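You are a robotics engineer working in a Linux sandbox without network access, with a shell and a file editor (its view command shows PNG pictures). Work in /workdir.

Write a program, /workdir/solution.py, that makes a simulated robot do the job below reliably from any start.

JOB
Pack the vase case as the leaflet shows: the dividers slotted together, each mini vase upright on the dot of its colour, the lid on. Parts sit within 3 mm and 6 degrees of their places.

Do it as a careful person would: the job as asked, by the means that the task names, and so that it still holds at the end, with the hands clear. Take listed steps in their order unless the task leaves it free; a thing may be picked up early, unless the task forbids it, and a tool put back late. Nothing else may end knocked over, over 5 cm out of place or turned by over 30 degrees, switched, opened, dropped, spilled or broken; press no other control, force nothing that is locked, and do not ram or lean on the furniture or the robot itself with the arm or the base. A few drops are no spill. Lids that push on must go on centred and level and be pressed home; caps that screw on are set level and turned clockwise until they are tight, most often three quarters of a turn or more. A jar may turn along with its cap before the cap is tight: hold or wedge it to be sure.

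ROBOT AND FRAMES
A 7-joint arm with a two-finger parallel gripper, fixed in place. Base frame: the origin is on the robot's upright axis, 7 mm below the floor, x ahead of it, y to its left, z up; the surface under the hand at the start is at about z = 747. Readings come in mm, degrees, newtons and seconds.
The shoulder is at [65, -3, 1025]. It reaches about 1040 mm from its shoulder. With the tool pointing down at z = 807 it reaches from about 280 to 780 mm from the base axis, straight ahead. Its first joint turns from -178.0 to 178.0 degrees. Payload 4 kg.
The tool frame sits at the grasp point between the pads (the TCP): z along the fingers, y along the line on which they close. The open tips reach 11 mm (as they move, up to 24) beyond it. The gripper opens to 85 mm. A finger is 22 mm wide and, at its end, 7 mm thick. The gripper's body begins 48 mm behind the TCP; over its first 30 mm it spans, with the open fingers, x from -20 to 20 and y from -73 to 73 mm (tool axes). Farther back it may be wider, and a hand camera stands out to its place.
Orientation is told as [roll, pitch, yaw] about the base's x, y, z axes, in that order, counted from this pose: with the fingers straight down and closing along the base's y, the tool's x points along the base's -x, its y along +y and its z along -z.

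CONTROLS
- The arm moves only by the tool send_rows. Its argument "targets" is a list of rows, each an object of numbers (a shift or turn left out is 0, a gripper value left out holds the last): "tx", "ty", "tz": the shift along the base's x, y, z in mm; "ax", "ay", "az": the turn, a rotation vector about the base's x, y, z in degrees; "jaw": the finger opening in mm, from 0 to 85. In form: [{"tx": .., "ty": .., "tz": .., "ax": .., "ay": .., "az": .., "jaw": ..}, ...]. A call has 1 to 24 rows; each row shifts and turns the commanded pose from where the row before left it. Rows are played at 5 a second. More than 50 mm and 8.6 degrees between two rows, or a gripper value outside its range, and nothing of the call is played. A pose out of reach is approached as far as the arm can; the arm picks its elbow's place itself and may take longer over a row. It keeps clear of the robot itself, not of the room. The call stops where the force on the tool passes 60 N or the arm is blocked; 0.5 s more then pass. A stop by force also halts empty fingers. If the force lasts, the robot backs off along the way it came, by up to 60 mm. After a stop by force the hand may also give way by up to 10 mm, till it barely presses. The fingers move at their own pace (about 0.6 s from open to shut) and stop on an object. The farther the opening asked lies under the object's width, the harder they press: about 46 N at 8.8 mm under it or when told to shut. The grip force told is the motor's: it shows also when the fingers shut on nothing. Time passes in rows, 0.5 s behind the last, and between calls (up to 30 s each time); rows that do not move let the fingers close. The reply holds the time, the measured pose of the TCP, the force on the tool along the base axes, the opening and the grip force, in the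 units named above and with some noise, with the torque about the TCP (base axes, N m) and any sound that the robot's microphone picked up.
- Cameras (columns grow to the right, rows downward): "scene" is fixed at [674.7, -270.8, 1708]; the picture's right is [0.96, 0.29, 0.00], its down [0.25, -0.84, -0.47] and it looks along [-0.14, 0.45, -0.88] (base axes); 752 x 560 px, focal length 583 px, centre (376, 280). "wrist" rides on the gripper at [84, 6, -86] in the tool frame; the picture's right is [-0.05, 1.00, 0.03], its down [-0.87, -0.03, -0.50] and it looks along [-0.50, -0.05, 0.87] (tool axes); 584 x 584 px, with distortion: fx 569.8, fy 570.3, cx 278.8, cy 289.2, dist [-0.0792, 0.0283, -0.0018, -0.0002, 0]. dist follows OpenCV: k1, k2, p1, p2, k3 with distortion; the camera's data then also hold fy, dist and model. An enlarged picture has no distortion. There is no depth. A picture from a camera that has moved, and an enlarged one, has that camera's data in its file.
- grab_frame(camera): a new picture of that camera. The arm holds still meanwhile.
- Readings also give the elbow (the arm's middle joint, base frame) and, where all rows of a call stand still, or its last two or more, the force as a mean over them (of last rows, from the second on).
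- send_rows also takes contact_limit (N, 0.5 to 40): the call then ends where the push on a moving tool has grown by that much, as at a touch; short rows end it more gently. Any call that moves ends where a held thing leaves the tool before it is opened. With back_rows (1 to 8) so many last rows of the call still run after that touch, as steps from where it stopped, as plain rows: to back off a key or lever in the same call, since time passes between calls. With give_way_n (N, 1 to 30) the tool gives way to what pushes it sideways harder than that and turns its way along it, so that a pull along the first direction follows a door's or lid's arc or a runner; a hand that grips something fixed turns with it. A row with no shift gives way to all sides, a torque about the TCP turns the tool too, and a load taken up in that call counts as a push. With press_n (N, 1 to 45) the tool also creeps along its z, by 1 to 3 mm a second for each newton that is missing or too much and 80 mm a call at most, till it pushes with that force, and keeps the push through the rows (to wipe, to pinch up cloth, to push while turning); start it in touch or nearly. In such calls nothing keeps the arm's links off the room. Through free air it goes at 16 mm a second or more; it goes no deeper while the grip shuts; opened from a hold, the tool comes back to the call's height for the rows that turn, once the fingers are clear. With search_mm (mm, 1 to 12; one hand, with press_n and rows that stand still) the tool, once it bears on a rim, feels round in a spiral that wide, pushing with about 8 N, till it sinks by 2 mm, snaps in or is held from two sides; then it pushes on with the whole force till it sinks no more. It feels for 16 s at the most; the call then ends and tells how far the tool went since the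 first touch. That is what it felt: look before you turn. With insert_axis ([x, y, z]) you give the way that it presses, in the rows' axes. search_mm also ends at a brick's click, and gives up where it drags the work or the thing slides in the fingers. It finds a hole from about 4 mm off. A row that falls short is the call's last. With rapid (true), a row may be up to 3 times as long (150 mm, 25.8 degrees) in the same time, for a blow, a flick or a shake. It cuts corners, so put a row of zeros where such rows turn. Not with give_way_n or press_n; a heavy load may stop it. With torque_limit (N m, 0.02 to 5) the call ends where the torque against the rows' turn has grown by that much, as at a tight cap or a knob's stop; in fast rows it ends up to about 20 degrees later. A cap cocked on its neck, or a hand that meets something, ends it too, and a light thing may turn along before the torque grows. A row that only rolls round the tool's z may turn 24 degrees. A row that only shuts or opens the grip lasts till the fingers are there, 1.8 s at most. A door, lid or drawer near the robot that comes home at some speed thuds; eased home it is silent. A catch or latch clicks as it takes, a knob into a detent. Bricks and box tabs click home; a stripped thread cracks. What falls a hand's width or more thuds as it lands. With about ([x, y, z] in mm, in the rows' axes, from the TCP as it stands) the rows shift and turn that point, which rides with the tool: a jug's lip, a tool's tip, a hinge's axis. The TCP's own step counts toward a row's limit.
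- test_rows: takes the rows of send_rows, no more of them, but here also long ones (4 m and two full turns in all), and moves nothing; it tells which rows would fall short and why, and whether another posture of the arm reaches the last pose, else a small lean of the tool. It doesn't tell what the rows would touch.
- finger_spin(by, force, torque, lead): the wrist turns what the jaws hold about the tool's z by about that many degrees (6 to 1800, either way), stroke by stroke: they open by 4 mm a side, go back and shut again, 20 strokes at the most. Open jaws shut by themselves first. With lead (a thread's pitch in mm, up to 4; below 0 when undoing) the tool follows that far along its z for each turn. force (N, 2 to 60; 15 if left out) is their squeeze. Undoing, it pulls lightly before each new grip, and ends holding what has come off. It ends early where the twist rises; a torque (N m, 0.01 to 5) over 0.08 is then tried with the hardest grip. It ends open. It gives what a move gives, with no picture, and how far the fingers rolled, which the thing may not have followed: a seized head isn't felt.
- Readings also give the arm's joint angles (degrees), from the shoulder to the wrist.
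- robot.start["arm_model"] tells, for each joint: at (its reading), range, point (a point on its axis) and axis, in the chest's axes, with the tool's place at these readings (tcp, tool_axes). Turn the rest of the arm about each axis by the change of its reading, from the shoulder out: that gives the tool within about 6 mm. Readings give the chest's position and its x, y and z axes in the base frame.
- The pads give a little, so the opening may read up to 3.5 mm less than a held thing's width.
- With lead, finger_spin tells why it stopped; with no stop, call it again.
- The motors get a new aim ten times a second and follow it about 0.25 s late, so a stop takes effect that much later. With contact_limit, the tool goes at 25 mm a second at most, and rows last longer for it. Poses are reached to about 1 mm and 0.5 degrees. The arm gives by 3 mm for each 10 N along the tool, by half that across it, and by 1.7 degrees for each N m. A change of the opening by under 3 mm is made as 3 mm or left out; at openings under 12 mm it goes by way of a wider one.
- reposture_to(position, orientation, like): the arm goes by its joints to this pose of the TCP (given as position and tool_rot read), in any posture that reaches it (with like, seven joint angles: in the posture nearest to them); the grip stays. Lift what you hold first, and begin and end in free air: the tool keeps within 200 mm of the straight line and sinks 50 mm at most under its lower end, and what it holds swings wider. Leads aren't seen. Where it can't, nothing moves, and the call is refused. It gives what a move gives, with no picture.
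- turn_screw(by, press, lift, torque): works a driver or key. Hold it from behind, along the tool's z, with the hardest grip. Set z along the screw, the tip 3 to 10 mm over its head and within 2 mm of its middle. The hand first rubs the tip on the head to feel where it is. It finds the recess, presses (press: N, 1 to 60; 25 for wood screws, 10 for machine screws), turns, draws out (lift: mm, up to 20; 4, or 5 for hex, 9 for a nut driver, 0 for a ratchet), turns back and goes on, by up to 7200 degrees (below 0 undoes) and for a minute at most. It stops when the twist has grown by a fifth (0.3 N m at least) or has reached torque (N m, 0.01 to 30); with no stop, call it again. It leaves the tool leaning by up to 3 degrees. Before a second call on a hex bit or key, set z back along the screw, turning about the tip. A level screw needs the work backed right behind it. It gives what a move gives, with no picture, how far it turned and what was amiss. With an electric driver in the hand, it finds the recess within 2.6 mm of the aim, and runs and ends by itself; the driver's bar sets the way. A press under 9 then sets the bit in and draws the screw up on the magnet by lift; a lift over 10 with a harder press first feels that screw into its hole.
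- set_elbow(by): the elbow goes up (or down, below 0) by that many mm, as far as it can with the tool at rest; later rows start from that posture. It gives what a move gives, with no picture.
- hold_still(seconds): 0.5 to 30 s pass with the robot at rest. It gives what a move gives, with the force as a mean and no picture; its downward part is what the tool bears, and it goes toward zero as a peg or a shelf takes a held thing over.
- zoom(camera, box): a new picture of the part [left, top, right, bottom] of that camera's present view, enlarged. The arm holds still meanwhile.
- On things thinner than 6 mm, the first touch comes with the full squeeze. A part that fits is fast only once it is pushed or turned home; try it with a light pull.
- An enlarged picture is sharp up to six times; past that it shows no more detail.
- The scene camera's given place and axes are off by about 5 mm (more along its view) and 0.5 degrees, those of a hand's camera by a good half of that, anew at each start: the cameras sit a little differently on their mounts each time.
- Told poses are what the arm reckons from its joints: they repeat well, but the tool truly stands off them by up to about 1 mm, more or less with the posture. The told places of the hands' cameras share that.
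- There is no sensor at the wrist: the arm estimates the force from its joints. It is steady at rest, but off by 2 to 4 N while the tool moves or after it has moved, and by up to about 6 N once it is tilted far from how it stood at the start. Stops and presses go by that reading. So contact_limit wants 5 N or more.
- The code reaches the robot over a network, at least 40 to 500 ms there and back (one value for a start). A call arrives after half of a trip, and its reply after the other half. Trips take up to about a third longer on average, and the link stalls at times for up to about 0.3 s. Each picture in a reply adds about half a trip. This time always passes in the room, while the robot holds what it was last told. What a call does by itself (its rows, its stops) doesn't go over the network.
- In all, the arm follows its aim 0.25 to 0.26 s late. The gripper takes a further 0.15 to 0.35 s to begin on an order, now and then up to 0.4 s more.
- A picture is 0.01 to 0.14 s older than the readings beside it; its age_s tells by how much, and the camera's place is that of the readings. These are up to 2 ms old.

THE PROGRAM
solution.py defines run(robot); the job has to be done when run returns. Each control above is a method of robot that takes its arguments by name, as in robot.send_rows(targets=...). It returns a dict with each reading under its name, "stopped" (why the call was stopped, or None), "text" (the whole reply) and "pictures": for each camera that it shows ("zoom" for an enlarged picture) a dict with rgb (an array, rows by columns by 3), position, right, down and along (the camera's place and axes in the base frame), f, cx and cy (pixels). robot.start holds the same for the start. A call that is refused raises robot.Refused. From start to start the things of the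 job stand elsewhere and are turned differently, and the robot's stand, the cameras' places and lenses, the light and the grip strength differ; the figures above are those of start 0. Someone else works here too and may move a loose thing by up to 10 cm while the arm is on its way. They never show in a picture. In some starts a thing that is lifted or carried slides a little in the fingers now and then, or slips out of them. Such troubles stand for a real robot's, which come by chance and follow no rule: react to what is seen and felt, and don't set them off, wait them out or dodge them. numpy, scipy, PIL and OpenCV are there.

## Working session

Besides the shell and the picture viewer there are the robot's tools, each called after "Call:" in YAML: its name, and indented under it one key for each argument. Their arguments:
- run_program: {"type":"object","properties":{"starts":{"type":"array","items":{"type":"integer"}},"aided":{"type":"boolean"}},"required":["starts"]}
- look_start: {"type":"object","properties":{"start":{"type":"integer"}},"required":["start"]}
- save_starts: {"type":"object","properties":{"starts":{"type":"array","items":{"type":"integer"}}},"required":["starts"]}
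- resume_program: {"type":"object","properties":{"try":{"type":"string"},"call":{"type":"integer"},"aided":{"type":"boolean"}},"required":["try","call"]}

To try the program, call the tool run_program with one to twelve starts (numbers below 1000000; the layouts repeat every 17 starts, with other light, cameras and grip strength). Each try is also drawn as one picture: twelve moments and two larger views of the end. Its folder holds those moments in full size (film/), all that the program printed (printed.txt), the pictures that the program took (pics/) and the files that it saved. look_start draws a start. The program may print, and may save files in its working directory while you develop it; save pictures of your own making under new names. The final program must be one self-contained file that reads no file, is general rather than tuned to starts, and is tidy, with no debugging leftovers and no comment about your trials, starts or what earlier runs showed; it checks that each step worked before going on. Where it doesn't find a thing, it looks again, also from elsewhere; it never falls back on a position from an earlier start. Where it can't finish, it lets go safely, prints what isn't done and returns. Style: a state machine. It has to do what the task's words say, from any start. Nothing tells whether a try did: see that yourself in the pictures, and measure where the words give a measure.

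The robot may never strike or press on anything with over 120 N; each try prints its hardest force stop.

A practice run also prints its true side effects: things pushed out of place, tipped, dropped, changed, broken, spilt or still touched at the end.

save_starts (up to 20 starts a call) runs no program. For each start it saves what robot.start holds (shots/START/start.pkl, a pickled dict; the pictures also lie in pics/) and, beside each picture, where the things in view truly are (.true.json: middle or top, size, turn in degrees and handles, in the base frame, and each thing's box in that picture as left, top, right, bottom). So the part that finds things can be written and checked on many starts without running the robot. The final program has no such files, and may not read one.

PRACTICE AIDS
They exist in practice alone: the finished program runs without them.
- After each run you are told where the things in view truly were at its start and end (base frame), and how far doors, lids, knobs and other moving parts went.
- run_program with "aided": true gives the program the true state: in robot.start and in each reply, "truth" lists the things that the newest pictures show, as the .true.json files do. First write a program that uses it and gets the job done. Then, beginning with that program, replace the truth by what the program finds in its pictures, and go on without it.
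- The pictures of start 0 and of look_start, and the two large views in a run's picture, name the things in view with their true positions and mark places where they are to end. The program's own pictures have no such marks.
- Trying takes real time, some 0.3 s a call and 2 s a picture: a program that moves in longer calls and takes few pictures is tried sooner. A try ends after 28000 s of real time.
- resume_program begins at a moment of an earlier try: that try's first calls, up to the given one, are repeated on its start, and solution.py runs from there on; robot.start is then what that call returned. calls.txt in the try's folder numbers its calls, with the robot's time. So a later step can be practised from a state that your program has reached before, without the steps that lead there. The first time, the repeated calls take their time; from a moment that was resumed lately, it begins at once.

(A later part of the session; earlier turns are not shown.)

```bash
cd /workdir && cat src/f_world.py src/g_plan.py
```

```text
# ------------------------------------------------------------------- world

MAP_STEP = 5.0
ARM_RANGE = 1100.0
SEAT_DISTANCE, SEAT_ANGLE = 2.7, 5.4  # what the job allows, less the error of measuring


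def blueness(view, points):
    """How much bluer than red the view shows the points; NaN for those outside it."""
    pixels = view.project(points)[0]
    red, green, blue = sample(view.rgb, pixels).transpose(2, 0, 1)
    return np.where(view.frames(pixels), np.log((blue + 0.04) / (red + 0.04)), np.nan)


class World:
    """What is known about the board and the things on it."""

    def __init__(self, level):
        self.level = level  # height of the board's top
        self.board, self.board_half = shift(Z * level), BOARD_SIZE / 2
        self.fixed, self.stands = [], []  # solids in the board's frame
        self.case = Case(1.0)
        self.parts = []
        self.held = None
        axis = np.arange(-ARM_RANGE, ARM_RANGE, MAP_STEP)
        self.grid = np.stack(np.meshgrid(axis, axis, level), axis=-1)[:, :, 0]
        self.bare = np.zeros(self.grid.shape[:2], bool)

    def find_board(self, views):
        """The board is the blue patch of its size; its y axis points away from the robot."""
        self.grid[..., 2] = self.level
        blue = np.fmax.reduce([blueness(view, self.grid) for view in views])
        in_range = norm(self.grid[..., :2], axis=-1) < ARM_RANGE
        options = []
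        for threshold in np.arange(-0.2, 0.9, 0.05):
            patches, count = ndimage.label(ndimage.binary_opening((blue > threshold) & in_range, iterations=2))
            if count:
                patch = patches == np.bincount(patches.ravel())[1:].argmax() + 1
                middle, size, yaw = cv2.minAreaRect(self.grid[patch][:, :2].astype(np.float32))
                misfit = abs(np.sort(size)[::-1] - BOARD_SIZE * self.case.shape.scale).sum()
                pose = shift([*middle, self.level]) @ turn(Z * (yaw + 90 * (size[0] < size[1])))
                options.append((misfit, misfit - 0.02 * patch.sum(), pose, patch))
        options = [option for option in options if option[0] < 120]
        if not options:
            return False
        _, _, pose, self.bare = min(options, key=lambda option: option[1])
        self.board_half = BOARD_SIZE * self.case.shape.scale / 2
        self.board = self.squared_up(pose @ turn(Z * 180 * (pose[:3, 1] @ place_of(pose) < 0)))
        self.fixed = self.furniture()
        return True

    def squared_up(self, board):
        """The board's pose, fitted to the straight stretches of its patch's rim."""
        rim = self.grid[ndimage.binary_dilation(self.bare) ^ ndimage.binary_erosion(self.bare)]

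        def moved(x):
            return board @ shift(x * [1, 1, 0]) @ turn(x * Z)

        def misses(x):
            return (abs(apply(inverse(moved(x)), rim)[:, :2]) - self.board_half).max(axis=1)

        return moved(least_squares(misses, np.zeros(3), loss="cauchy", f_scale=MAP_STEP).x)

    def find_stands(self, views):
        """The stands are the narrow strips of wood on the board. Of one that seems too narrow, either side may be hidden."""
        grid = np.stack(np.meshgrid(*(np.arange(8 - half, half - 8, 1.5) for half in self.board_half), STAND_HEIGHT), axis=-1)[:, :, 0]
        blue = np.array([blueness(view, apply(self.board, grid)) for view in views])
        blue -= np.nanmedian(blue)
        wood = ndimage.binary_opening((blue < -0.62).sum(axis=0) > (blue > -0.3).sum(axis=0))
        patches, count = ndimage.label(ndimage.binary_closing(wood, iterations=2))
        strips = [cv2.minAreaRect(grid[patches == number + 1][:, :2].astype(np.float32)) for number in range(count)]
        self.stands = [prism(cv2.boxPoints((middle, [max(side, 2 * STAND_WIDTH - side) for side in size], yaw)), 0, STAND_HEIGHT)
                       for middle, size, yaw in strips if 5 < min(size) < 24 < max(size)]

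    def unpack_kit(self, view, pose, scale):
        """Lists the parts in the leaflet's order, with their seats in the case."""
        self.level = self.board[2, 3] = pose[2, 3]
        self.case = Case(scale)
        self.case.pose, self.case.missing = pose, False
        table = self.case.colour_table(view, pose, self)
        self.case.colours = [VASE_ORDER[column] for column in linear_sum_assignment(-table)[1]]
        floor = shift(Z * FLOOR * scale)
        self.parts = [Divider("long divider", scale, floor, crosswise=False)]
        self.parts += [Divider(f"{which} short divider", scale, floor @ shift(X * x * scale) @ turn(Z * 90), crosswise=True)
                       for which, x in (("first", -CELL / 2), ("second", CELL / 2))]
        self.parts += [Vase(colour, scale, shift(CELLS[self.case.colours.index(colour)] * scale)) for colour in VASE_ORDER]
        self.parts += [Lid(scale, shift(Z * LEDGE * scale))]

    def on_table(self, points):
        return (abs(apply(inverse(self.board), points)[..., :2]) < self.board_half + [220, 100]).all(axis=-1)

    def off_brink(self, frame):
        """How far a frame on the board is from standing just short of its front or a side, with its x pointing over the edge."""
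        local = inverse(self.board) @ frame
        x, y, _ = place_of(local)
        if (self.board_half - np.abs([x, y])).min() < 5:
            return math.inf
        askew = np.degrees(np.arccos(np.minimum(abs(local[:2, 0]), 1)))
        return (abs(self.board_half - [abs(x), -y] - 11) + 0.5 * askew).min()

    def in_case(self, point):
        if not self.parts:
            return False
        return (abs(apply(inverse(self.case.pose), point)[:2]) < INSIDE * self.case.shape.scale).all()

    def over_case(self, part):
        """Whether a part was last in the case or over it."""
        return part.pose is not None and self.in_case(part.shape.centre(part.pose))

    def grounds(self, part, point):
        """The heights at which a part may stand at this point, the likelier first."""
        if part is not self.case and self.in_case(point):
            return [self.case.pose[2, 3] + FLOOR * self.case.shape.scale]
        beyond = (abs(apply(inverse(self.board), point)[:2]) - self.board_half).max()
        return [z for z, there in ((self.level, beyond < 10), (self.level - BOARD_THICKNESS, beyond > -10)) if there]

    def mark_height(self, colour):
        """The height at which a cell shows its colour: that of its dot, or of its vase."""
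        packed = any(part.packed and part.name.startswith(colour) for part in self.parts)
        return self.level + FLOOR + 42 * packed

    def seat_of(self, part):
        return self.case.pose @ part.seat

    def off_seat(self, part):
        """How far a part is beside its seat, above it, and askew."""
        seat = part.shape.twin_near(self.seat_of(part), part.pose)
        offset = place_of(part.pose) - place_of(seat)
        return norm(offset[:2]), offset[2], gap(seat, part.pose)[1]

    def seated(self, part, share=1.0):
        """Whether a part is within that share of what its seat allows."""
        aside, above, askew = self.off_seat(part)
        return max(math.hypot(aside, above) / SEAT_DISTANCE, askew / SEAT_ANGLE) < share

    def nearly_seated(self, part):
        """Whether a part can be set right without being taken out."""
        return not part.missing and (np.array(self.off_seat(part)) < [4, part.hover - 6, 18]).all()

    def loose(self):
        return [part for part in self.parts if not part.packed]

    def things(self, *but):
        return [part for part in [self.case, *self.parts] if not part.missing and part not in (*but, self.held)]

    def blockers(self, part):
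        return [(solid, other.pose) for other in self.things(part) for solid in other.shape.opaque]

    def put(self, part, pose):
        """Notes where a part is; what is packed goes with the case."""
        if part is self.case:
            for other in self.parts:
                if other.packed:
                    other.pose = pose @ inverse(part.pose) @ other.pose
        part.pose, part.missing = pose, False

    def settled(self, view, part, sighting):
        """A part that seems to stand upright on the ground is fitted as doing so."""
        for level in self.grounds(part, place_of(sighting.pose)):
            if lean_of(sighting.pose) < 5 and abs(sighting.pose[2, 3] - level) < 4.5:
                foot = view.on_level(view.project(place_of(sighting.pose))[0], level)
                guess = part.standing(foot, heading(sighting.pose[:3, 0]))
                upright = fit([view], part.shape, guess, FLAT_ON_BOARD, 3, self.blockers(part))
                if upright.support > sighting.support - 0.08:
                    return upright
        return sighting

    def taken(self, part, pose):
        """Whether another thing is known to be where this sighting puts the part."""
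        inner = apply(pose, part.shape.middle + 0.8 * (part.shape.corners - part.shape.middle))
        for other in self.things(part):
            local = apply(inverse(other.pose), inner)
            if np.mean(np.min([solid.distance(local) for solid in other.shape.solids], axis=0) < 1.5) > 0.5:
                return True
        return False

    def pinned(self, part, pose):
        """Whether a part in this pose reaches under a loose vase, which would be lifted along."""
        lifted = apply(pose, part.shape.skin) + Z * 11
        return any(solid.distance(apply(inverse(other.pose), lifted)).min() < 1 for other in self.things(part)
                   if isinstance(other, Vase) and not other.packed for solid in other.shape.solids)

    def spot(self, view, part):
        """Searches a whole view for a part. Returns the first sighting that stands a closer look, or None."""
        pose, missing = part.pose, part.missing
        for sighting in part.sightings(view, self):
            if self.parts and sighting.support > part.needed - 0.25:
                self.put(part, sighting.pose)
                sighting = part.refit(view, self)
                self.put(part, pose)
                part.missing = missing
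            if sighting.support > part.needed and sighting.shown > 0.45 and not self.taken(part, sighting.pose):
                return sighting
        return None

    def discover(self, views, part):
        """Believes the view that shows the part most clearly. Returns whether any does."""
        sightings = [sighting for view in views if (sighting := self.spot(view, part))]
        if sightings:
            self.put(part, best_of(sightings).pose)
        return bool(sightings)

    def discover_in_space(self, views, part, near):
        """Searches views of one place from several sides for a part in any attitude. Returns whether it is there."""
        sightings = part.sightings_in_space(views, self, near)
        if part.pose is not None:
            sightings.append(fit(views, part.any_light, part.pose, ANYHOW, 4, self.blockers(part)))
        for sighting in sorted(sightings, key=lambda sighting: -sighting.merit - 25 * sighting.pose[2, 2]):
            needed = part.needed_in_space - 0.03 * sighting.pose[2, 2]  # upright is likelier than upside down
            if sighting.support > needed and sighting.shown > 0.3 and not self.taken(part, sighting.pose):
                part.shape = part.any_light
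                self.put(part, self.grounded(part, sighting.pose))
                return True
        return False

    def grounded(self, part, pose):
        """The pose, set flat on the ground if it nearly is."""
        centre = part.shape.centre(pose)
        for (up, doubt), level in itertools.product(part.ups, self.grounds(part, centre)):
            tilt = swing(pose[:3, :3] @ up, Z)
            resting = part.shape.resting(turn(tilt) @ attitude_of(pose), centre * [1, 1, 0] + Z * level)
            if norm(tilt) < doubt and norm(part.shape.centre(resting) - centre) < 2.5:
                return resting
        return pose

    def follow(self, view, part, least_shown=0.4):
        """Finds a part about where it was. Returns whether it is there."""
        if part.pose is None:
            return False
        sighting = part.refit(view, self)
        unmoved = not part.missing and max(gap(sighting.pose, part.pose)) < 2
        there = sighting.support > part.needed + (-0.05 if unmoved else 0.1) and sighting.shown > least_shown
        if there:
            self.put(part, sighting.pose)
        return there

    def locate(self, views, part, least_shown=0.4):
        """Finds a part, where it was or elsewhere. Returns whether it is there."""
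        return any(self.follow(view, part, least_shown) for view in views) or self.discover(views, part)

    def confirm(self, view, part):
        """As locate, but a view in which the part's place is hidden does not speak against it."""
        return part.refit(view, self).shown < 0.25 or self.locate([view], part, least_shown=0.2)

    def measure_seated(self, view, part):
        """Finds a part in or near its seat. Returns whether the view shows it there."""
        seat, blockers = part.shape.twin_near(self.seat_of(part), part.pose), self.blockers(part)
        seated = best_of(fit([view], part.seated_shape, seat, part.seat_play, span, blockers, axes=seat) for span in (3, 8))
        if seated.support < part.needed - 0.1:
            return False
        free = fit([view], part.seated_shape, seated.pose, part.seat_play + [0, 0, 4, 0, 1, 0], 3, blockers, axes=seat)
        self.put(part, free.pose if free.pose[2, 3] > seat[2, 3] + SEAT_DISTANCE else seated.pose)
        return True

    def review(self, view, but=None):
        """Notices loose things that are no longer where they were."""
        for part in self.things(but):
            if not part.packed and view.shows(apply(part.pose, part.shape.corners)).mean() > 0.8:
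                sighting = part.refit(view, self)
                if sighting.shown > 0.7 and sighting.support < part.needed - 0.2:
                    part.missing = not self.discover([view], part)

    def furniture(self):
        """Board, table, and the slope that the leaflet may fill behind the board."""
        x, y = self.board_half
        slope = [(side * 900, y + back, z) for side in (-1, 1) for back, z in ((5, -9), (200, 265), (400, 265), (400, -9))]
        return [Solid(box((-x, x), (-y, y), (-100, 0))), Solid(slope),
                Solid(box((-x - 400, x + 400), (-y - 90, y + 600), (-100, -BOARD_THICKNESS)))]

    def clearance(self, points, *but):
        """How near the points come to the furniture or to a thing."""
        local = apply(inverse(self.board), points)
        nearest = min((solid.distance(local).min() for solid in self.fixed + self.stands), default=local[:, 2].min())
        for part in self.things(*but):
            berth = 1 if part.packed else part.berth
            near = points[norm(points - part.shape.centre(part.pose), axis=1) < part.shape.radius + berth * max(nearest, 0)]
            if len(near):
                local = apply(inverse(part.pose), near)
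                nearest = min(nearest, *(solid.distance(local).min() / berth for solid in part.shape.solids))
        return nearest

    def free_places(self, part, count=3):
        """Roomy places on the bare board, at an easy reach, where a part can be put down."""
        room = ndimage.distance_transform_edt(ndimage.binary_closing(self.bare)) * MAP_STEP
        points, room = self.grid[room > 35], room[room > 35] + 25
        for other in self.things(part):
            local = apply(inverse(other.pose), points + Z * 3)
            room = np.min([room, *(solid.distance(local) for solid in other.shape.solids)], axis=0)
        worth = np.minimum(room, 110) - 0.5 * np.maximum(abs(norm(points[:, :2], axis=1) - 590) - 70, 0)
        places = []
        for point in points[room > part.shape.radius][np.argsort(-worth[room > part.shape.radius])]:
            if len(places) < count and all(norm(point - place) > 70 for place in places):
                places.append(point * [1, 1, 0] + Z * self.level)
        return places


def calibrate(shots, case):
    """Solves for the wrist camera's offset on its mount, the case's pose and the kit's scale.

    `shots` are (view, sighting) pairs of the empty case from several sides.
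    Also returns the worst view's error in mm.
    """
    lines = []
    for view, sighting in shots:
        on_dots = sighting.match.hits(sighting.pose) & (sighting.match.owners == 0)
        twin = inverse(case.shape.twin_near(sighting.pose, case.pose)) @ sighting.pose
        lines.append((view.told, apply(twin, sighting.match.points[on_dots]) / case.shape.scale,
                      sighting.match.planes[on_dots] @ view.pose[:3, :3]))

    def unpack(x):
        return displacement(x[:6]), case.pose @ displacement(x[6:12]), 1 + x[12] / 100

    def misses(x):
        correction, pose, scale = unpack(x)
        return [(apply(inverse(told @ correction) @ pose, points * scale) * planes).sum(axis=1)
                for told, points, planes in lines]

    doubt = np.array([8, 8, 8, 1, 1, 1, 100, 100, 100, 0.3, 0.3, 100, 10])
    x = least_squares(lambda x: np.concatenate([*misses(x), x / doubt]), np.zeros(13), loss="soft_l1", f_scale=0.5).x
    return *unpack(x), max(math.sqrt(np.mean(miss ** 2)) for miss in misses(x))


# ---------------------------------------------------------------- planning

STANDOFF = 50.0  # length of the straight approach to a part
TRAVEL_HEIGHT = 78.0  # of the lowest point of hand and load, over the board
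EDGE_MARGIN = 80.0  # how far behind the board's front a load is raised to that height
GOOD_ENOUGH = 10.0  # a strain so low that it is not worth looking for less


@functools.lru_cache(maxsize=None)
def hand_points(opening):
    spacings = [3, 6, 10] * 2 + [16] * 5
    return np.vstack([solid.skin(spacing) for solid, spacing in zip(hand_solids(opening), spacings)])


def ranked(options):
    """The possible ones of some (cost, thing) pairs, the cheapest first."""
    return sorted((option for option in options if option[0] < math.inf), key=lambda option: option[0])


def cheapest(options, surcharge):
    """The (cost, thing) pair, of ranked ones, that is about the cheapest with its surcharge."""
    best = math.inf, None
    for cost, thing in options:
        if cost + GOOD_ENOUGH < best[0]:
            best = min(best, (cost + surcharge(thing), thing), key=lambda option: option[0])
    return best


@dataclass
class Plan:
    grasp: Grasp
    goal: np.ndarray  # where the part is to go
    final: bool  # whether that is its seat, or a place at which to take it anew


class Planner:
    """Chooses grasps, viewpoints and routes that the arm reaches without touching anything."""

    def __init__(self, arm, world):
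        self.arm, self.world = arm, world

    def room(self, pose, opening, *but):
        return self.world.clearance(apply(pose, hand_points(round(opening))), *but)

    def strain(self, pose, opening, part, least_room=0.8):
        """What it costs to work on a part at a tool pose; infinite where the arm cannot."""
        lean = angle_between(pose[:3, 2], -Z)
        way = [pose @ shift(-Z * share * STANDOFF) for share in (0, 0.3, 1)]
        if lean > 80 or not all(map(self.arm.reaches, way)):
            return math.inf
        room = math.inf
        for step in way:
            room = min(room, self.room(step, opening, part))
            if room < least_room:
                return math.inf
        *_, roll, wrist, twist = abs(self.arm.posture(pose))
        awkward = 0.05 * twist + max(twist - 120, 0) + 3 * max(roll - 95, 0) + 5 * max(24 - wrist, 0)
        stretched = not self.arm.reaches(shift(Z * 50) @ way[-1])
        return 60 / np.clip(room, 0.5, 8) + awkward + 0.02 * lean ** 2 + 25 * stretched

    def taking(self, part, grasp, pose):
        return self.strain(grasp.at(pose), grasp.opened, part)

    def leaving(self, part, grasp, pose):
        return self.strain(pose @ grasp.tool, grasp.loose, part)

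    def choose(self, part):
        """The best way to take a part to its seat or, failing that, nearer to it; None if there is no room."""
        if isinstance(part, Divider) and self.world.pinned(part, part.pose):
            return None
        holds = ranked((grasp.cost + self.taking(part, grasp, part.pose), grasp) for grasp in part.grasps)
        if holds and self.world.nearly_seated(part):
            return Plan(holds[0][1], part.pose, final=True)
        hides_damage = isinstance(part, Lid) and part.fallen  # it is put aside, so that the vases can be checked
        return self.deliver(part, holds, direct=part is self.world.loose()[0] and not hides_damage)

    def deliver(self, part, holds, direct):
        """The best plan for any of these (cost, grasp) pairs. Stopovers are priced back from the seat."""
        places = [(0, self.world.seat_of(part))] if direct else []
        for stage, stopovers in enumerate([*part.stopovers(self.world), []]):
            goals = [(cost, pose @ twin) for cost, pose in places for twin in part.shape.symmetries]
            _, pair = cheapest(ranked((a + b, (grasp, goal)) for a, grasp in holds for b, goal in goals),
                               lambda pair: self.leaving(part, *pair))
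            if pair:
                return Plan(*pair, final=stage == 0)
            onward = ranked((grasp.cost + (cheapest(goals, lambda goal: self.leaving(part, grasp, goal))[0] if goals else 0), grasp)
                            for grasp in part.grasps if holds and stopovers)
            places = ranked((cheapest(onward, lambda grasp: self.taking(part, grasp, pose))[0], pose) for pose in stopovers)
        return None

    def stroke(self, part, frame, outline, tool, step):
        """Pushes a flat divider in thought. For each step: where its frame gets to, its room there, and the tool's way."""
        least_room = min(self.world.clearance(apply(frame, outline), part) - 0.1, 0)
        way = [frame @ inverse(step) @ tool, frame @ tool]
        if self.strain(shift(Z * 4) @ way[0], 0, part) == math.inf:
            return
        while len(way) < 20:
            frame = frame @ step
            way, room = way + [frame @ tool], self.world.clearance(apply(frame, outline), part)
            if (self.world.off_brink(frame) == math.inf or not self.arm.reaches(shift(Z * STANDOFF) @ way[-1])
                    or room < least_room or self.room(shift(Z * 4) @ way[-1], 0, part) < 2.5):
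                return
            yield frame, room, way

    def shove(self, part):
        """The tool's way for the first of a few pushes that bring an end of a fallen divider out over the board's edge."""
        flat = part.shape.resting(turn(X * 90), 0 * X)
        skin = apply(flat, part.shape.skin)
        outline = np.vstack([skin * [0.95, 0.8, 0] + Z * 4, skin * [1.03, 1.1, 0] + Z * 14])  # it may only graze stands
        frame = shift(part.shape.centre(part.pose) * [1, 1, 0] + Z * self.world.level) @ turn(Z * heading(part.pose[:3, 0]))
        queue, visited, order = [(0, 0, 0, frame, None)], set(), itertools.count(1)
        while queue and len(visited) < 400:
            _, _, spent, frame, first = heapq.heappop(queue)
            cell = tuple(np.r_[frame[:2, 3], heading(frame[:3, 0]) % 180] // 14)
            if first and self.world.off_brink(frame) < 12 and not self.world.pinned(part, frame @ flat):
                if any(self.taking(part, grasp, frame @ flat) < math.inf for grasp in part.grasps):
                    return first
            if cell not in visited:
                visited.add(cell)
                for push in part.pushes:
                    for moved, room, way in self.stroke(part, frame, outline, *push):
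                        cost = spent + 25 + len(way) + 3 * max(10 - room, 0)
                        heapq.heappush(queue, (cost + 1.5 * self.world.off_brink(moved), next(order), cost, moved, first or way))
        raise Trouble(f"the {part.name} cannot be pushed to an edge")

    def viewpoint(self, mount, target, distance, side, slant):
        """The tool pose nearest to one that shows the target from that side and slant."""
        bearing = heading(target - self.arm.shoulder)
        changes = itertools.product((0, 60, 120), range(-160, 181, 20), range(-70, 31, 10))
        for farther, around, over in sorted(changes, key=lambda c: 0.4 * c[0] + 0.3 * abs(c[1]) + abs(c[2])):
            pose = (shift(target) @ turn(Z * (bearing + side + around)) @ turn(Y * (slant + over)) @ turn(Z * 90)
                    @ DOWN @ shift(-Z * (distance + farther)) @ turn(X * -7) @ inverse(mount))
            if self.arm.reaches(pose) and self.room(pose, WIDE_OPEN) > 30:
                return pose
        raise Trouble("there is no viewpoint in reach")

    def lift_off(self, points):
        """Corners of a way that lifts a load and, while it is still low, takes it away from the table's edge."""
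        board, lifted = self.world.board, shift(Z * 24) @ self.arm.aim
        too_near = EDGE_MARGIN - self.world.board_half[1] - (inverse(board) @ lifted)[1, 3]
        inward = (shift(board[:3, 1] * way) @ lifted for way in np.arange(10, too_near, 10))
        free = itertools.takewhile(lambda pose: self.arm.reaches(shift(Z * TRAVEL_HEIGHT) @ pose)
                                   and self.world.clearance(apply(pose, points)) > 10, inward)
        return [lifted, lifted, *list(free)[-1:]]

    def route(self, goal, points):
        """Corners of a way up, across and down that keeps the points of hand and load clear."""
        start = self.arm.aim
        for height in self.world.level + TRAVEL_HEIGHT + np.arange(0, 250, 25):
            up, over = (self.arm.drawn_in(shift(Z * max(height - apply(pose, points)[:, 2].min(), 0)) @ pose)
                        for pose in (start, goal))
            if all(self.world.clearance(apply(pose, points)) > 12 and self.arm.posture(pose)[3] < ELBOW_END
                   for pose in self.arm.line(up, over, 30)):
                return [up, up, over, over, goal]
        raise Trouble("there is no free way")
```

```bash
cd /workdir && cat src/e_parts.py; cat dev/x5.py; cat dev/build.sh; cat dev/debug.py
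```

```text
# ------------------------------------------------------------------- parts

GENTLY = None  # for what a firm grip would crush: the fingers shut only till they press


@dataclass
class Grasp:
    tool: np.ndarray  # the tool in the frame of the held part
    width: float  # of the part between the pads
    opened: float  # the jaw on the way to the part
    shut: float  # the jaw that holds the part, or GENTLY
    cost: float
    bank: float = 0.0  # how far the closing fingers tip the part about its x

    @property
    def loose(self):
        return self.width + 6

    def at(self, pose):
        """The tool pose for taking a part that has this pose."""
        hinge = Z * (5 if abs(self.bank) < 10 else 0)
        return pose @ shift(hinge) @ turn(X * self.bank) @ shift(-hinge) @ self.tool


def pinch(point, roll, pitch, depth, width):
    """The tool pose whose fingertips reach `depth` past a point of a part."""
    return shift(point) @ turn(Z * roll) @ turn(Y * pitch) @ DOWN @ shift(Z * (depth - fingertip(width)))


class Part:
    """A thing of the job. Its frame is at the middle of its foot, z up."""
    needed, needed_in_space = 0.7, 0.62  # support at which a sighting counts, in one view and in several
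    good_sides, best_slant = (), 18
    freedom = FLAT_ON_BOARD
    restarts = box((0, -5, 5), (0, -5, 5), (0,))
    play = np.array([4, 1, 4, 3, 12, 12.0])  # how it can shift in the fingers, along the tool's axes
    slides = box((0, -4, 4, -8, 8), (0,), (0, 5))
    ups = ((Z, 5),)  # its directions that may point up at rest, and within how many degrees they seem to
    give = 0.0  # share of its width by which the grip may squash it
    berth = 1.0  # how many times the usual room it is given while it stands loose
    seat_play = FLAT_ON_BOARD  # how it can shift in its seat
    hover = 0.0  # height over its seat from which it is aimed
    entered = 3.5  # height over its seat below which it is past all edges
    slack = (1, 1, 1)  # how far to rub it along x and y and about z
    tolerance = 2.2  # how far beside its seat it may be let go
    press = 0.0  # force with which it is pushed home

    def __init__(self, name, shape, seat=None):
        self.name, self.shape, self.seat = name, shape, seat
        self.any_light = self.seated_shape = shape
        self.pose = None  # where it was seen last
        self.missing = True
        self.packed = False
        self.fallen = False  # whether it has slipped from the fingers since it was last lifted

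    def standing(self, point, yaw):
        return self.shape.resting(turn(Z * yaw), point)

    def best_side(self, bearing):
        """The side from which it shows best, counted from the far side."""
        return min((wrap(heading(self.pose[:3, 0]) + side - bearing) for side in self.good_sides), key=abs, default=0)

    def refit(self, view, world):
        """Fits the part near its pose, from several starts so as not to settle on a neighbouring edge."""
        blockers = world.blockers(self)
        return world.settled(view, self, best_of(fit([view], self.shape, self.pose @ shift(step), self.freedom, 3.5, blockers)
                                                 for step in self.restarts))

    def tumbled(self, views, world, mark, points, attitudes):
        """Sightings of the part in any of these attitudes, with its mark at one of the first free points."""
        free = [point for point in points if world.clearance(point[None], self) > 3]
        guesses = [shift(point) @ attitude @ shift(-mark) for point in free[:2] for attitude in attitudes]
        return recognise(views, self.shape, guesses, ANYHOW, 11, world.blockers(self), tries=12)

    def refit_held(self, view, tool, in_hand, squash, blockers):
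        """Fits the part in the fingers, where it may have slid; the least slide that explains the view is believed."""
        shape = self.shape.squashed(in_hand[1, :3], np.clip(squash, 0, self.give))
        sightings = [fit([view], shape, tool @ shift(slide) @ in_hand, self.play, 2.4, blockers, tool) for slide in self.slides]
        return sightings[np.argmin([sighting.error for sighting in sightings] + 0.01 * norm(self.slides, axis=1))]

    def stopovers(self, world):
        """Lists of poses in which it may be put down to be taken anew, the better kind first."""
        yaws = range(0, 360 // len(self.shape.symmetries), 30)
        return [[self.standing(place, yaw) for place in world.free_places(self) for yaw in yaws]]

    def distrust(self, grasp, penalty):
        """Raises the cost of all grasps that put the fingers where this one does."""
        for other in self.grasps:
            if gap(other.tool, grasp.tool)[0] < 1 and abs(other.tool[:3, 1] @ grasp.tool[:3, 1]) > 0.99:
                other.cost += penalty

    def rubbing(self):
        """Small shifts and turns that cover all ways in which it may be off its seat."""
        time = np.linspace(0, 2 * math.pi, 48)
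        steps = np.zeros((len(time), 6))
        steps[:, [0, 1, 5]] = np.sin(time[:, None] * [2, 5, 3]) * self.slack
        return steps


class Case(Part):
    needed = 0.55

    def __init__(self, scale):
        super().__init__("case", case_shape(scale))
        self.colours = None  # of the dots, in the order of CELLS

    def sightings(self, view, world):
        """Any two neighbouring dots, or packed vases, suggest where the case is."""
        scale = self.shape.scale
        marks = np.vstack([spots(view, colour, world.mark_height(colour), 16, 3) for colour in VASE_ORDER])
        marks = marks[world.on_table(marks)] * [1, 1, 0] + Z * world.level
        cells = CELLS * [scale, scale, 0]
        options = []
        for (a, b), (c, d) in itertools.product(itertools.combinations(marks, 2), itertools.combinations(cells, 2)):
            if norm(c - d) < 1.1 * CELL * scale and abs(norm(a - b) - norm(c - d)) < 8:
                guess = shift((a + b) / 2) @ turn(Z * (heading(b - a) - heading(d - c))) @ shift(-(c + d) / 2)
                apart = norm(apply(guess, cells)[:, None] - marks, axis=2).min(axis=1)
                options.append((np.minimum(apart, 15).sum(), guess))
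        guesses = [self.by_colours(view, guess, world)
                   for misfit, guess in sorted(options, key=lambda option: option[0])[:16] if misfit < 58]
        return recognise([view], self.shape, guesses, ABOUT_LEVEL, 9)

    def by_colours(self, view, pose, world):
        """The pose, turned the way round in which the colours match."""
        if self.colours is None:
            return pose
        columns = [VASE_ORDER.index(colour) for colour in self.colours]
        return max((pose @ twin for twin in self.shape.symmetries),
                   key=lambda twin: self.colour_table(view, twin, world)[range(len(CELLS)), columns].sum())

    def fill(self, vases):
        self.shape = self.seated_shape = case_shape(self.shape.scale, [inverse(self.pose) @ vase.pose for vase in vases])

    def colour_table(self, view, pose, world):
        """How much each cell (rows) shows each colour (columns)."""
        ring = at_height(rectangle(6, 6), 0)
        table = np.zeros((len(CELLS), len(VASE_ORDER)))
        for column, colour in enumerate(VASE_ORDER):
            middles = apply(pose, CELLS * self.shape.scale) * [1, 1, 0] + Z * world.mark_height(colour)
            table[:, column] = sample(view.paint(colour), view.project(middles[:, None] + ring)[0]).mean(axis=1)
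        return table ** 2


class Divider(Part):
    needed, needed_in_space = 0.62, 0.82
    good_sides, best_slant = (-120, -90, -60, 60, 90, 120), 25
    play = np.array([0.01, 0.5, 0.01, 0.1, 0.01, 0.2])
    slides = [0 * X]
    ups = ((Z, 2), (Y, 10), (-Y, 10))
    berth = 2.5
    seat_play = np.array([0.2, 5, 0.1, 0.1, 0.1, 50])
    hover = RIM - FLOOR + 8
    entered = 9.0
    slack = (0.8, 1, 0.8)
    press = 8.0

    def __init__(self, name, scale, seat, crosswise):
        self.half = (SHORT_HALF if crosswise else LONG_HALF) * scale
        self.crosswise = crosswise
        slots = (0,) if crosswise else (-CELL / 2, CELL / 2)
        shape, self.any_light, seated = divider_shapes(scale, self.half / scale, slots, slots_up=not crosswise)
        super().__init__(name, shape, seat)
        self.seated_shape = seated

    def sightings(self, view, world):
        """Each straight white edge may be the top or the foot of a divider."""
        height = DIVIDER_HEIGHT * self.shape.scale
        guesses = []
        for pixels in view.white_lines():
            for z in (0, height):
                a, b = view.on_level(pixels, world.level + z) - Z * z
                if 25 < norm(b - a) < 2 * self.half + 10 and world.on_table(np.array([a, b])).all():
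                    inward = unit(b - a) * (self.half - 2)
                    guesses += [self.standing(middle, heading(b - a)) for middle in (a + inward, b - inward)]
        seen = recognise([view], self.shape, guesses, FLAT_ON_BOARD, 4, tries=10)
        return [sighting for sighting in seen if self.ends_show(view, sighting.pose)]

    def sightings_in_space(self, views, world, near):
        """Any free edge on which the views agree may be a long side of the divider, however it lies."""
        ends = np.vstack([space_lines(*pair) for pair in itertools.combinations(views, 2)])
        ends = ends[(abs(ends - near - Z * 30) < [250, 250, 62]).all(axis=(1, 2))]
        worth = (sum(on_lines(view, ends) for view in views) - 2.5) * np.sqrt(norm(ends[:, 1] - ends[:, 0], axis=1))
        edges = []
        for a, b in ends[np.argsort(-worth)[:(worth > 0).sum()]]:
            new = all(norm(apply(inverse(edge), [a, b])[:, 1:], axis=1).max() > 3 for edge in edges)
            if new and norm(b - a) < 2 * self.half + 5 and world.clearance((a + b)[None] / 2, self) > 0.7:
                edges.append(shift((a + b) / 2) @ turn(Z * heading(b - a)) @ turn(Y * (angle_between(unit(b - a), Z) - 90)))

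        def best(guesses, tries):
            free = [guess for guess in guesses if world.clearance(self.shape.centre(guess)[None], self) > -1]
            return recognise(views, self.any_light, free, ANYHOW, 3.8, world.blockers(self), tries)

        rough = best([edge @ turn(X * roll) for edge in edges[:25] for roll in range(0, 360, 15)], tries=10)
        flip = shift(2 * self.shape.middle) @ turn(X * 180)
        changes = [shift(X * x) @ way_up for x in np.arange(-self.half, self.half, 4) for way_up in (np.eye(4), flip)]
        return [seen for sighting in rough for seen in best([sighting.pose @ change for change in changes], tries=2)]

    def ends_show(self, view, pose):
        """Whether the white stops at both ends, so that this is no piece of something longer."""
        top = DIVIDER_HEIGHT * self.shape.scale - 2
        points = apply(pose, [[(side * (self.half + x), 0, top) for x in (-8, -5, 5, 8)] for side in (-1, 1)])
        colours = sample(view.rgb, view.project(points)[0])
        change = norm(colours[:, :2].mean(axis=1) - colours[:, 2:].mean(axis=1), axis=1)
        return view.shows(points.reshape(-1, 3)).all() and change.min() > 0.15

    def grasps(self):
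        """By the faces, with one tip in the camera's view and the fingers clear of the crossings; or by the edges."""
        top = DIVIDER_HEIGHT * self.shape.scale
        offsets = (25, 33, 18) if self.crosswise else (12, 45, 58)
        slants = [(0, bank) for bank in (*np.arange(-7.5, 8, 1.5), -16, 16, -24, 24)]
        slants += itertools.product((-15, 15, -30, 30), (0, -7, 7))
        grasps = []
        for twin in self.shape.symmetries:
            for x, (pitch, bank) in itertools.product(offsets, slants):
                cost = abs(x - offsets[0]) + 12 * abs(bank) + 4 * abs(pitch)
                grasps.append(Grasp(twin @ pinch((-x, 0, top), 0, pitch, 15, 2), 2, max(13, 1.5 * abs(bank)), 0, cost, bank))
            grasps += [Grasp(twin @ pinch((-x, 0, top), 0, 0, 10, 2), 2, 8, 0, 25) for x in offsets]
            for x, end, pitch in itertools.product(np.arange(self.half - 8, 5, -14), (-1, 1), (0, -15, 15, -30, 30)):
                tool = twin @ shift((end * x, 0, top / 2)) @ turn(X * 90) @ pinch(0 * X, 0, pitch, 5.5 - 0.1 * abs(pitch), top)
                grasps += [Grasp(tool @ turn(Z * roll), top, top + 8, GENTLY, x + 3 * abs(pitch)) for roll in (0, 180)]
        return grasps

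    def pushes(self):
        """Where the side of the shut fingers can push it when it lies flat, and one step of that; from under its middle."""
        behind, beside = np.array([self.half, DIVIDER_HEIGHT * self.shape.scale / 2]) + FINGER_HALF
        ways = [(Y * aside - X * behind, 0, shift(X * 8)) for aside in (0, -5, 5)] + [(-Y * beside, 90, shift(Y * 8))]
        for end, inset in itertools.product((-1, 1), (14, 4)):
            pivot = shift(-X * end * self.half / 2)
            ways.append((X * end * (self.half - inset) - Y * beside, 90, pivot @ turn(Z * end * 8) @ inverse(pivot)))
        return [(twin @ pinch(point, roll + flip, 0, 0, 0), twin @ step @ inverse(twin))
                for point, roll, step in ways for flip in (0, 180) for twin in self.shape.symmetries]

    def stopovers(self, world):
        """Held by its edges, it is laid across a corner of the lid, where the fingers can get at its faces."""
        lid, scale = world.parts[-1], self.shape.scale
        flat = turn(Z * 90) @ turn(X * 90) @ shift(-self.shape.middle)
        poses = [lid.pose @ shift(corner * scale) @ turn(Z * (heading(np.sign(corner)) + askew)) @ flat
                 for corner in at_height(rectangle(*(LID_HALF - 11)), LID_TOP + 1)
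                 for askew in (-90, -65, -45, -20, 20, 45, 65, 90) if not lid.missing]
        return super().stopovers(world) + [[pose for pose in poses if world.clearance(apply(pose, self.shape.skin), self, lid) > 5]]

    def tip(self, in_hand):
        """The lower corner of the end that the camera sees, in the tool frame."""
        return max(apply(in_hand, [(side * self.half, 0, 2) for side in (-1, 1)]), key=lambda corner: corner[0])

    def slide(self, view, tool, in_hand, colour):
        """How far it has slid lengthwise, read from where its tip ends in front of a dot of that colour."""
        slides = np.arange(-12, 12, 0.2)
        points = self.tip(in_hand) + box(slides, (-4.5, 0, 4.5), (0,)).reshape(-1, 3, 3)
        left, middle, right = sample(view.paint(colour), view.project(apply(tool, points))[0]).T
        covered = 0.55 * np.minimum(left, right) - middle
        return slides[np.argmax(np.cumsum(covered) - 0.05 * abs(slides))]


class Vase(Part):
    freedom = ANY_WAY
    restarts = [0 * X, 4 * X, -4 * X, 4 * Y, -4 * Y]
    give = 0.07
    hover = VASE_HEIGHT + 8
    tolerance = 1.6

    def __init__(self, colour, scale, seat):
        super().__init__(f"{colour} vase", vase_shape(scale, colour), seat)
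        self.colour = colour

    def sightings(self, view, world):
        seen = []
        for spot in spots(view, self.colour, world.level + 27, 24, 5):
            if not world.on_table(spot):
                continue
            foot = spot * [1, 1, 0] + Z * world.grounds(self, spot)[0]
            seen += recognise([view], self.shape, [self.standing(foot, yaw) for yaw in (0, 30, 60)], ANY_WAY, 12)
            if max(sighting.support for sighting in seen) < 0.85:
                attitudes = [turn(Z * yaw) @ turn(Y * lean) @ turn(Z * roll) for yaw in range(0, 360, 30)
                             for lean in (20, 90) for roll in (-21, 21)]
                attitudes += [turn(Z * yaw) @ turn(Y * 180) for yaw in (0, 30, 60)]
                guesses = [self.shape.resting(attitude, foot) for attitude in attitudes]
                seen += recognise([view], self.shape, guesses, ANY_WAY, 10, tries=10)
        return sorted(seen, key=lambda sighting: -sighting.merit)

    def sightings_in_space(self, views, world, near):
        attitudes = [turn(Z * yaw) @ turn(Y * lean) @ turn(Z * roll) for lean in range(0, 181, 30)
                     for yaw in range(0, 360, 30 if lean % 180 else 360) for roll in (0, 30, 60)]
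        return self.tumbled(views, world, self.shape.middle, lumps(views, self.colour, near, 24), attitudes)

    def stopovers(self, world):
        attitudes = [turn(Z * yaw) @ turn(Y * 92) @ turn(Z * roll) for yaw in range(0, 360, 30) for roll in (-21, 21)]
        lying = [self.shape.resting(attitude, place) for place in world.free_places(self) for attitude in attitudes]
        return super().stopovers(world) + [lying]

    def grasps(self):
        """Across two corners, which leaves room in a full case; lightly, for the vase is paper."""
        scale = self.shape.scale
        grasps = []
        for roll in np.arange(0, 360, 22.5):
            if roll % 90 == 0:
                continue
            by_corners = roll % 90 == 45
            width = (43 if by_corners else 40.5) * scale
            for pitch in (0, 15, 25, 35, 45, 60, 70, 90, 105, 120, 135):
                height = np.interp(pitch, (0, 15, 45, 60), (DIVIDER_HEIGHT * scale + 12, 38, 33, 28))
                for side, (room, depth) in itertools.product({-pitch, pitch}, ((17, 9), (10, 9), (10, 4))):
                    cost = pitch + 30 * (not by_corners) + (17 - room) * 3 + (9 - depth) * 16
                    tool = pinch(Z * height, roll, side, depth, width)
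                    grasps.append(Grasp(tool, width, width + room, GENTLY, cost))
        return grasps


class Lid(Part):
    needed, needed_in_space = 0.45, 0.45
    good_sides, best_slant = (-130, -50, 50, 130), 35
    play = np.array([3, 0.5, 0.3, 0.1, 2, 0.1])
    hover = FLOOR + VASE_HEIGHT - LEDGE + 8
    entered = 5.0
    slack = (1.2, 1, 0.7)
    press = 15.0

    def __init__(self, scale, seat):
        super().__init__("lid", lid_shape(scale), seat)

    def sightings(self, view, world):
        seen = []
        for spot in spots(view, "handle", world.level + 55, 12, 6):
            if world.on_table(spot):
                guesses = [self.standing(spot - Z * 55, yaw) for yaw in range(0, 180, 9)]
                seen += recognise([view], self.shape, guesses, FLAT_ON_BOARD, 9, tries=2)
        return sorted(seen, key=lambda sighting: -sighting.merit)

    def sightings_in_space(self, views, world, near):
        tilts = [0 * X, *(apply(turn(Z * side), X * angle) for side in range(0, 360, 45) for angle in (13, 26, 39))]
        attitudes = [turn(Z * yaw) @ turn(tilt) for yaw in range(0, 180, 9) for tilt in tilts]
        handle = Z * (LID_TOP + HANDLE_TOP) / 2 * self.shape.scale
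        return self.tumbled(views, world, handle, lumps(views, "handle", near + Z * 35, 12), attitudes)

    def grasps(self):
        scale = self.shape.scale
        tips = Z * (LID_TOP * scale + 3)
        return [Grasp(pinch(tips, roll, 0, 0, width * scale), width * scale, width + 16, width * scale - 8, width)
                for roll, width in ((0, 17.3), (180, 17.3), (90, 30.3), (270, 30.3))]



KINDS, LASTPART = (Divider,), 3
class Packer(Packer):
    def choose(self):
        if all(p.packed for p in self.world.parts[:LASTPART]): log('CHOOSE lid'); return State.DONE
        return super().choose()
    def carry(self):
        part,arm,W=self.part,self.arm,self.world
        if not hasattr(self,'rng'): self.rng=np.random.default_rng(int(abs(W.case.pose[0,3])*1000)); self.had=set()
        rng=self.rng; first=part not in self.had; self.had.add(part)
        if not first or not isinstance(part,KINDS): return super().carry()
        poses=[arm.aim]
        for g in self.planner.route(shift(Z*part.hover)@self.goal(),self.moving_points()): poses+=arm.line(poses[-1],g,25)
        k=int(rng.integers(1,len(poses)-2)); jaw=arm.jaw
        if k>18: arm.play(poses[1:k-10]); poses=poses[k-11:]; k=11
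        way=poses[:k+3]; steps=[np.r_[place_of(b)-place_of(a),turn_of(b@inverse(a))] for a,b in zip(way,way[1:])]
        r=self.robot.send_rows(targets=[dict(zip(ROW_KEYS,s.tolist()),jaw=float(jaw+(13 if i>=k-1 else 0))) for i,s in enumerate(steps)])
        arm.read(r); arm.aim=arm.stopping_point(way) if r['stopped'] else way[-1]; arm.set_jaw(jaw+13); arm.set_jaw(jaw)
        log('DROP',part.name,len(self.robot.calls),place_of(arm.pose@self.in_hand))
        raise Trouble(f"DROP {part.name} {k}/{len(poses)}")
#!/bin/bash
# dev/build.sh [final]
cd /workdir; python - <<'P'
import glob
open('solution.py','w').write('\n\n\n'.join(open(f).read().strip('\n') for f in sorted(glob.glob('src/*.py')))+'\n')
P
[ "$1" = final ] || cat dev/debug.py >> solution.py; python -c "import ast;ast.parse(open('solution.py').read())"


# ================= dev only =================
import pickle, time, traceback, sys, io
np.set_printoptions(suppress=True, precision=2, linewidth=200)
LOG = open("log.txt", "w")
def log(*a):
    print(*a, file=LOG); LOG.flush()
_print = print
def print(*a, **k):
    if "file" in k or not str(a[0]).split(":")[0].isupper(): _print(*[str(x)[:400] for x in a], **k)
class Spy:
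    def __init__(s, robot):
        s.robot, s.start, s.Refused, s.calls, s.truth, s.npic = robot, robot.start, robot.Refused, [], None, 0
    def __getattr__(s, name):
        def call(**k):
            try: r = getattr(s.robot, name)(**k)
            except s.Refused as e:
                s.calls.append((name, k, str(e))); log("   REFUSED", name, e); raise
            if r.get("pictures"): s.npic += 1; s.truth = r.get("truth")
            q = dict(r); q["pictures"] = {c: {a: b for a, b in p.items() if a != "rgb"} for c, p in (r.get("pictures") or {}).items()}
            s.calls.append((name, k, q))
            if name in ("grab_frame", "zoom"): log(f"   #{len(s.calls)} pic {s.npic}")
            else: log(f"   #{len(s.calls)} {name} n={len(k.get('targets', []))} lim={k.get('contact_limit')} t={r.get('t')} p={r.get('position')} r={r.get('tool_rot')} F={r.get('contact_force')} w={r.get('gripper_width')} {r.get('finger_force')}N", r["stopped"] or "", r.get("heard") or "")
            return r
        return call
def truth_of(spy, part):
    T = collections.defaultdict(list)
    for t in spy.truth or []: T[t["name"]].append(t)
    key = {"case": "vase case", "lid": "lid"}.get(part.name, " ".join(part.name.split()[-2:-1]))
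    ts = [t for k, tt in T.items() for t in tt if key in k and "board" not in k and (part.name != "case" or k == "vase case")]
    return min(ts, key=lambda t: norm(part.shape.centre(part.pose) - t["centre"])) if ts and part.pose is not None else None
def versus(spy, part):
    t = truth_of(spy, part)
    if not t: return ""
    n = 360 / len(part.shape.symmetries)
    return f"ERR {part.shape.centre(part.pose) - t['centre']} yaw {(heading(part.pose[:, 0]) - t['yaw'] + n / 2) % n - n / 2:.1f} lean {lean_of(part.pose):.1f}/{t['tilt']}"
_fit, _cal, FITS, LAST = fit, calibrate, [], [0, 0]
def fit(view, shape, guess, *a, **k):
    s = _fit(view, shape, guess, *a, **k); who = sys._getframe(1).f_code.co_name
    LAST[0] = max(LAST[0], s.support)
    if who not in ("<genexpr>", "recognise", "<listcomp>", "measure_seated", "settled"):
        d = inverse(guess) @ s.pose
        W = PACKER.world; name = next((p.name for p in W.parts if p.shape is shape), "case")
        FITS.append(dict(n=len(PACKER.robot.calls), who=who, name=name, guess=guess, pose=s.pose, sup=s.support, shown=s.shown))
        log(f"      fit {who} {shape.groups[0].paint} sup {s.support:.2f} shown {s.shown:.2f} n {len(s.match.points)} d {place_of(d)} {turn_of(d)}")
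    return s
def calibrate(*a):
    r = _cal(*a); log("CAL", place_of(r[0]), turn_of(r[0]), place_of(r[1]), round(lean_of(r[1]), 2), r[2:]); return r
def run(robot):
    spy = Spy(robot); P = Packer(spy); t0 = time.process_time(); globals()["PACKER"] = P
    def wrapstate(name):
        f = getattr(P, name)
        def g():
            log(f"{name.upper()} {P.part.name if P.part else ''} cpu {time.process_time() - t0:.0f}")
            try: return f()
            except Trouble as e:
                log(f"  TROUBLE #{len(spy.calls)} {name}:", str(e)[:90]); raise
            finally:
                if name in ("find", "carry", "check") and P.part.pose is not None: log("  =", P.part.name, place_of(P.part.pose), versus(spy, P.part))
                if name in ("calibrate", "carry", "check") and P.world.case.pose is not None: log("  = case", place_of(P.world.case.pose), versus(spy, P.world.case))
                if name == "grasp" and P.plan and P.plan is not LAST[1]: LAST[1] = P.plan; log("  plan", place_of(P.plan.grasp.tool), f"pitch {angle_between(P.plan.grasp.tool[:3, 2], -Z):.0f}", f"w {P.plan.grasp.width:.1f} bank {P.plan.grasp.bank}", P.plan.final, place_of(P.plan.goal))
                if name == "seat": d = inverse(P.plan.goal) @ P.arm.pose @ P.in_hand; log("  seated", place_of(d), turn_of(d))
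        setattr(P, name, g)
    wl, sr = P.watch_load, P.world.measure_seated
    def watch_load(view):
        before = P.in_hand; wl(view); part = P.part; t = truth_of(spy, part); tool = P.arm.pose
        m = Match(view, part.shape, part.pose, 1, []) if 0 else None
        nominal = part.shape.centre(inverse(P.plan.grasp.tool)); d = P.in_hand @ P.plan.grasp.tool
        FITS.append(dict(n=len(spy.calls), who="load", name=part.name, guess=tool @ before, pose=part.pose, sup=LAST[0], shown=0))
        log("      load", part.name.split()[0], "est", part.shape.centre(P.in_hand) - nominal, turn_of(d), f"sup {LAST[0]:.2f}", *(("true", apply(inverse(tool), t["centre"]) - nominal, t["tilt"], f"/{lean_of(part.pose):.1f}") if t else ()), "KEPT" if before is P.in_hand else "")
    def sits_right(view, part):
        LAST[0] = 0; r = sr(view, part); FITS.append(dict(n=len(spy.calls), who="sits", name=part.name, guess=part.pose, pose=part.pose, sup=LAST[0], shown=r))
        d = inverse(part.shape.twin_near(P.world.seat_of(part), part.pose)) @ part.pose; log("      sits", part.name.split()[0], r and ('ok' if P.world.seated(part) else 'OFF'), f"{LAST[0]:.2f}", place_of(d).round(1), turn_of(d).round(1)); return r
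    P.watch_load = lambda view: (LAST.__setitem__(0, 0), watch_load(view)); P.world.measure_seated = sits_right
    for cls in (Part,):
        def refit(part, view, world, fo=cls.__dict__["refit"]):
            g = part.pose; s = fo(part, view, world); d = inverse(g) @ s.pose; who = sys._getframe(1).f_code.co_name
            if who == "refit": return s
            FITS.append(dict(n=len(spy.calls), who="follow", name=part.name, guess=g, pose=s.pose, sup=s.support, shown=s.shown))
            if who != "review" or s.support < part.needed: log(f"      {who} {part.name.split()[0]} sup {s.support:.2f} shown {s.shown:.2f} d {place_of(d).round(1)} {turn_of(d).round(1)}")
            return s
        cls.refit = refit
    dis = P.world.discover_in_space
    def discover_in_space(views, part, near):
        LAST[0] = 0; r = dis(views, part, near); log("      study", part.name, r, f"{LAST[0]:.2f}"); return r
    P.world.discover_in_space = discover_in_space
    def slide(part, *a, f=Divider.slide):
        r = f(part, *a); log(f"      gauge {r:.1f} {a[-1]}"); return r
    Divider.slide = slide
    for st in State:
        if st is not State.DONE: wrapstate(st.name.lower())
    try: P.run()
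    except Exception: log(traceback.format_exc()); print(traceback.format_exc()[-400:])
    finally:
        st = dict(robot.start); st["pictures"] = {c: {a: b for a, b in p.items() if a != "rgb"} for c, p in st["pictures"].items()}
        pickle.dump((st, spy.calls), open("calls.pkl", "wb")); pickle.dump(FITS, open("fits.pkl", "wb"))
```

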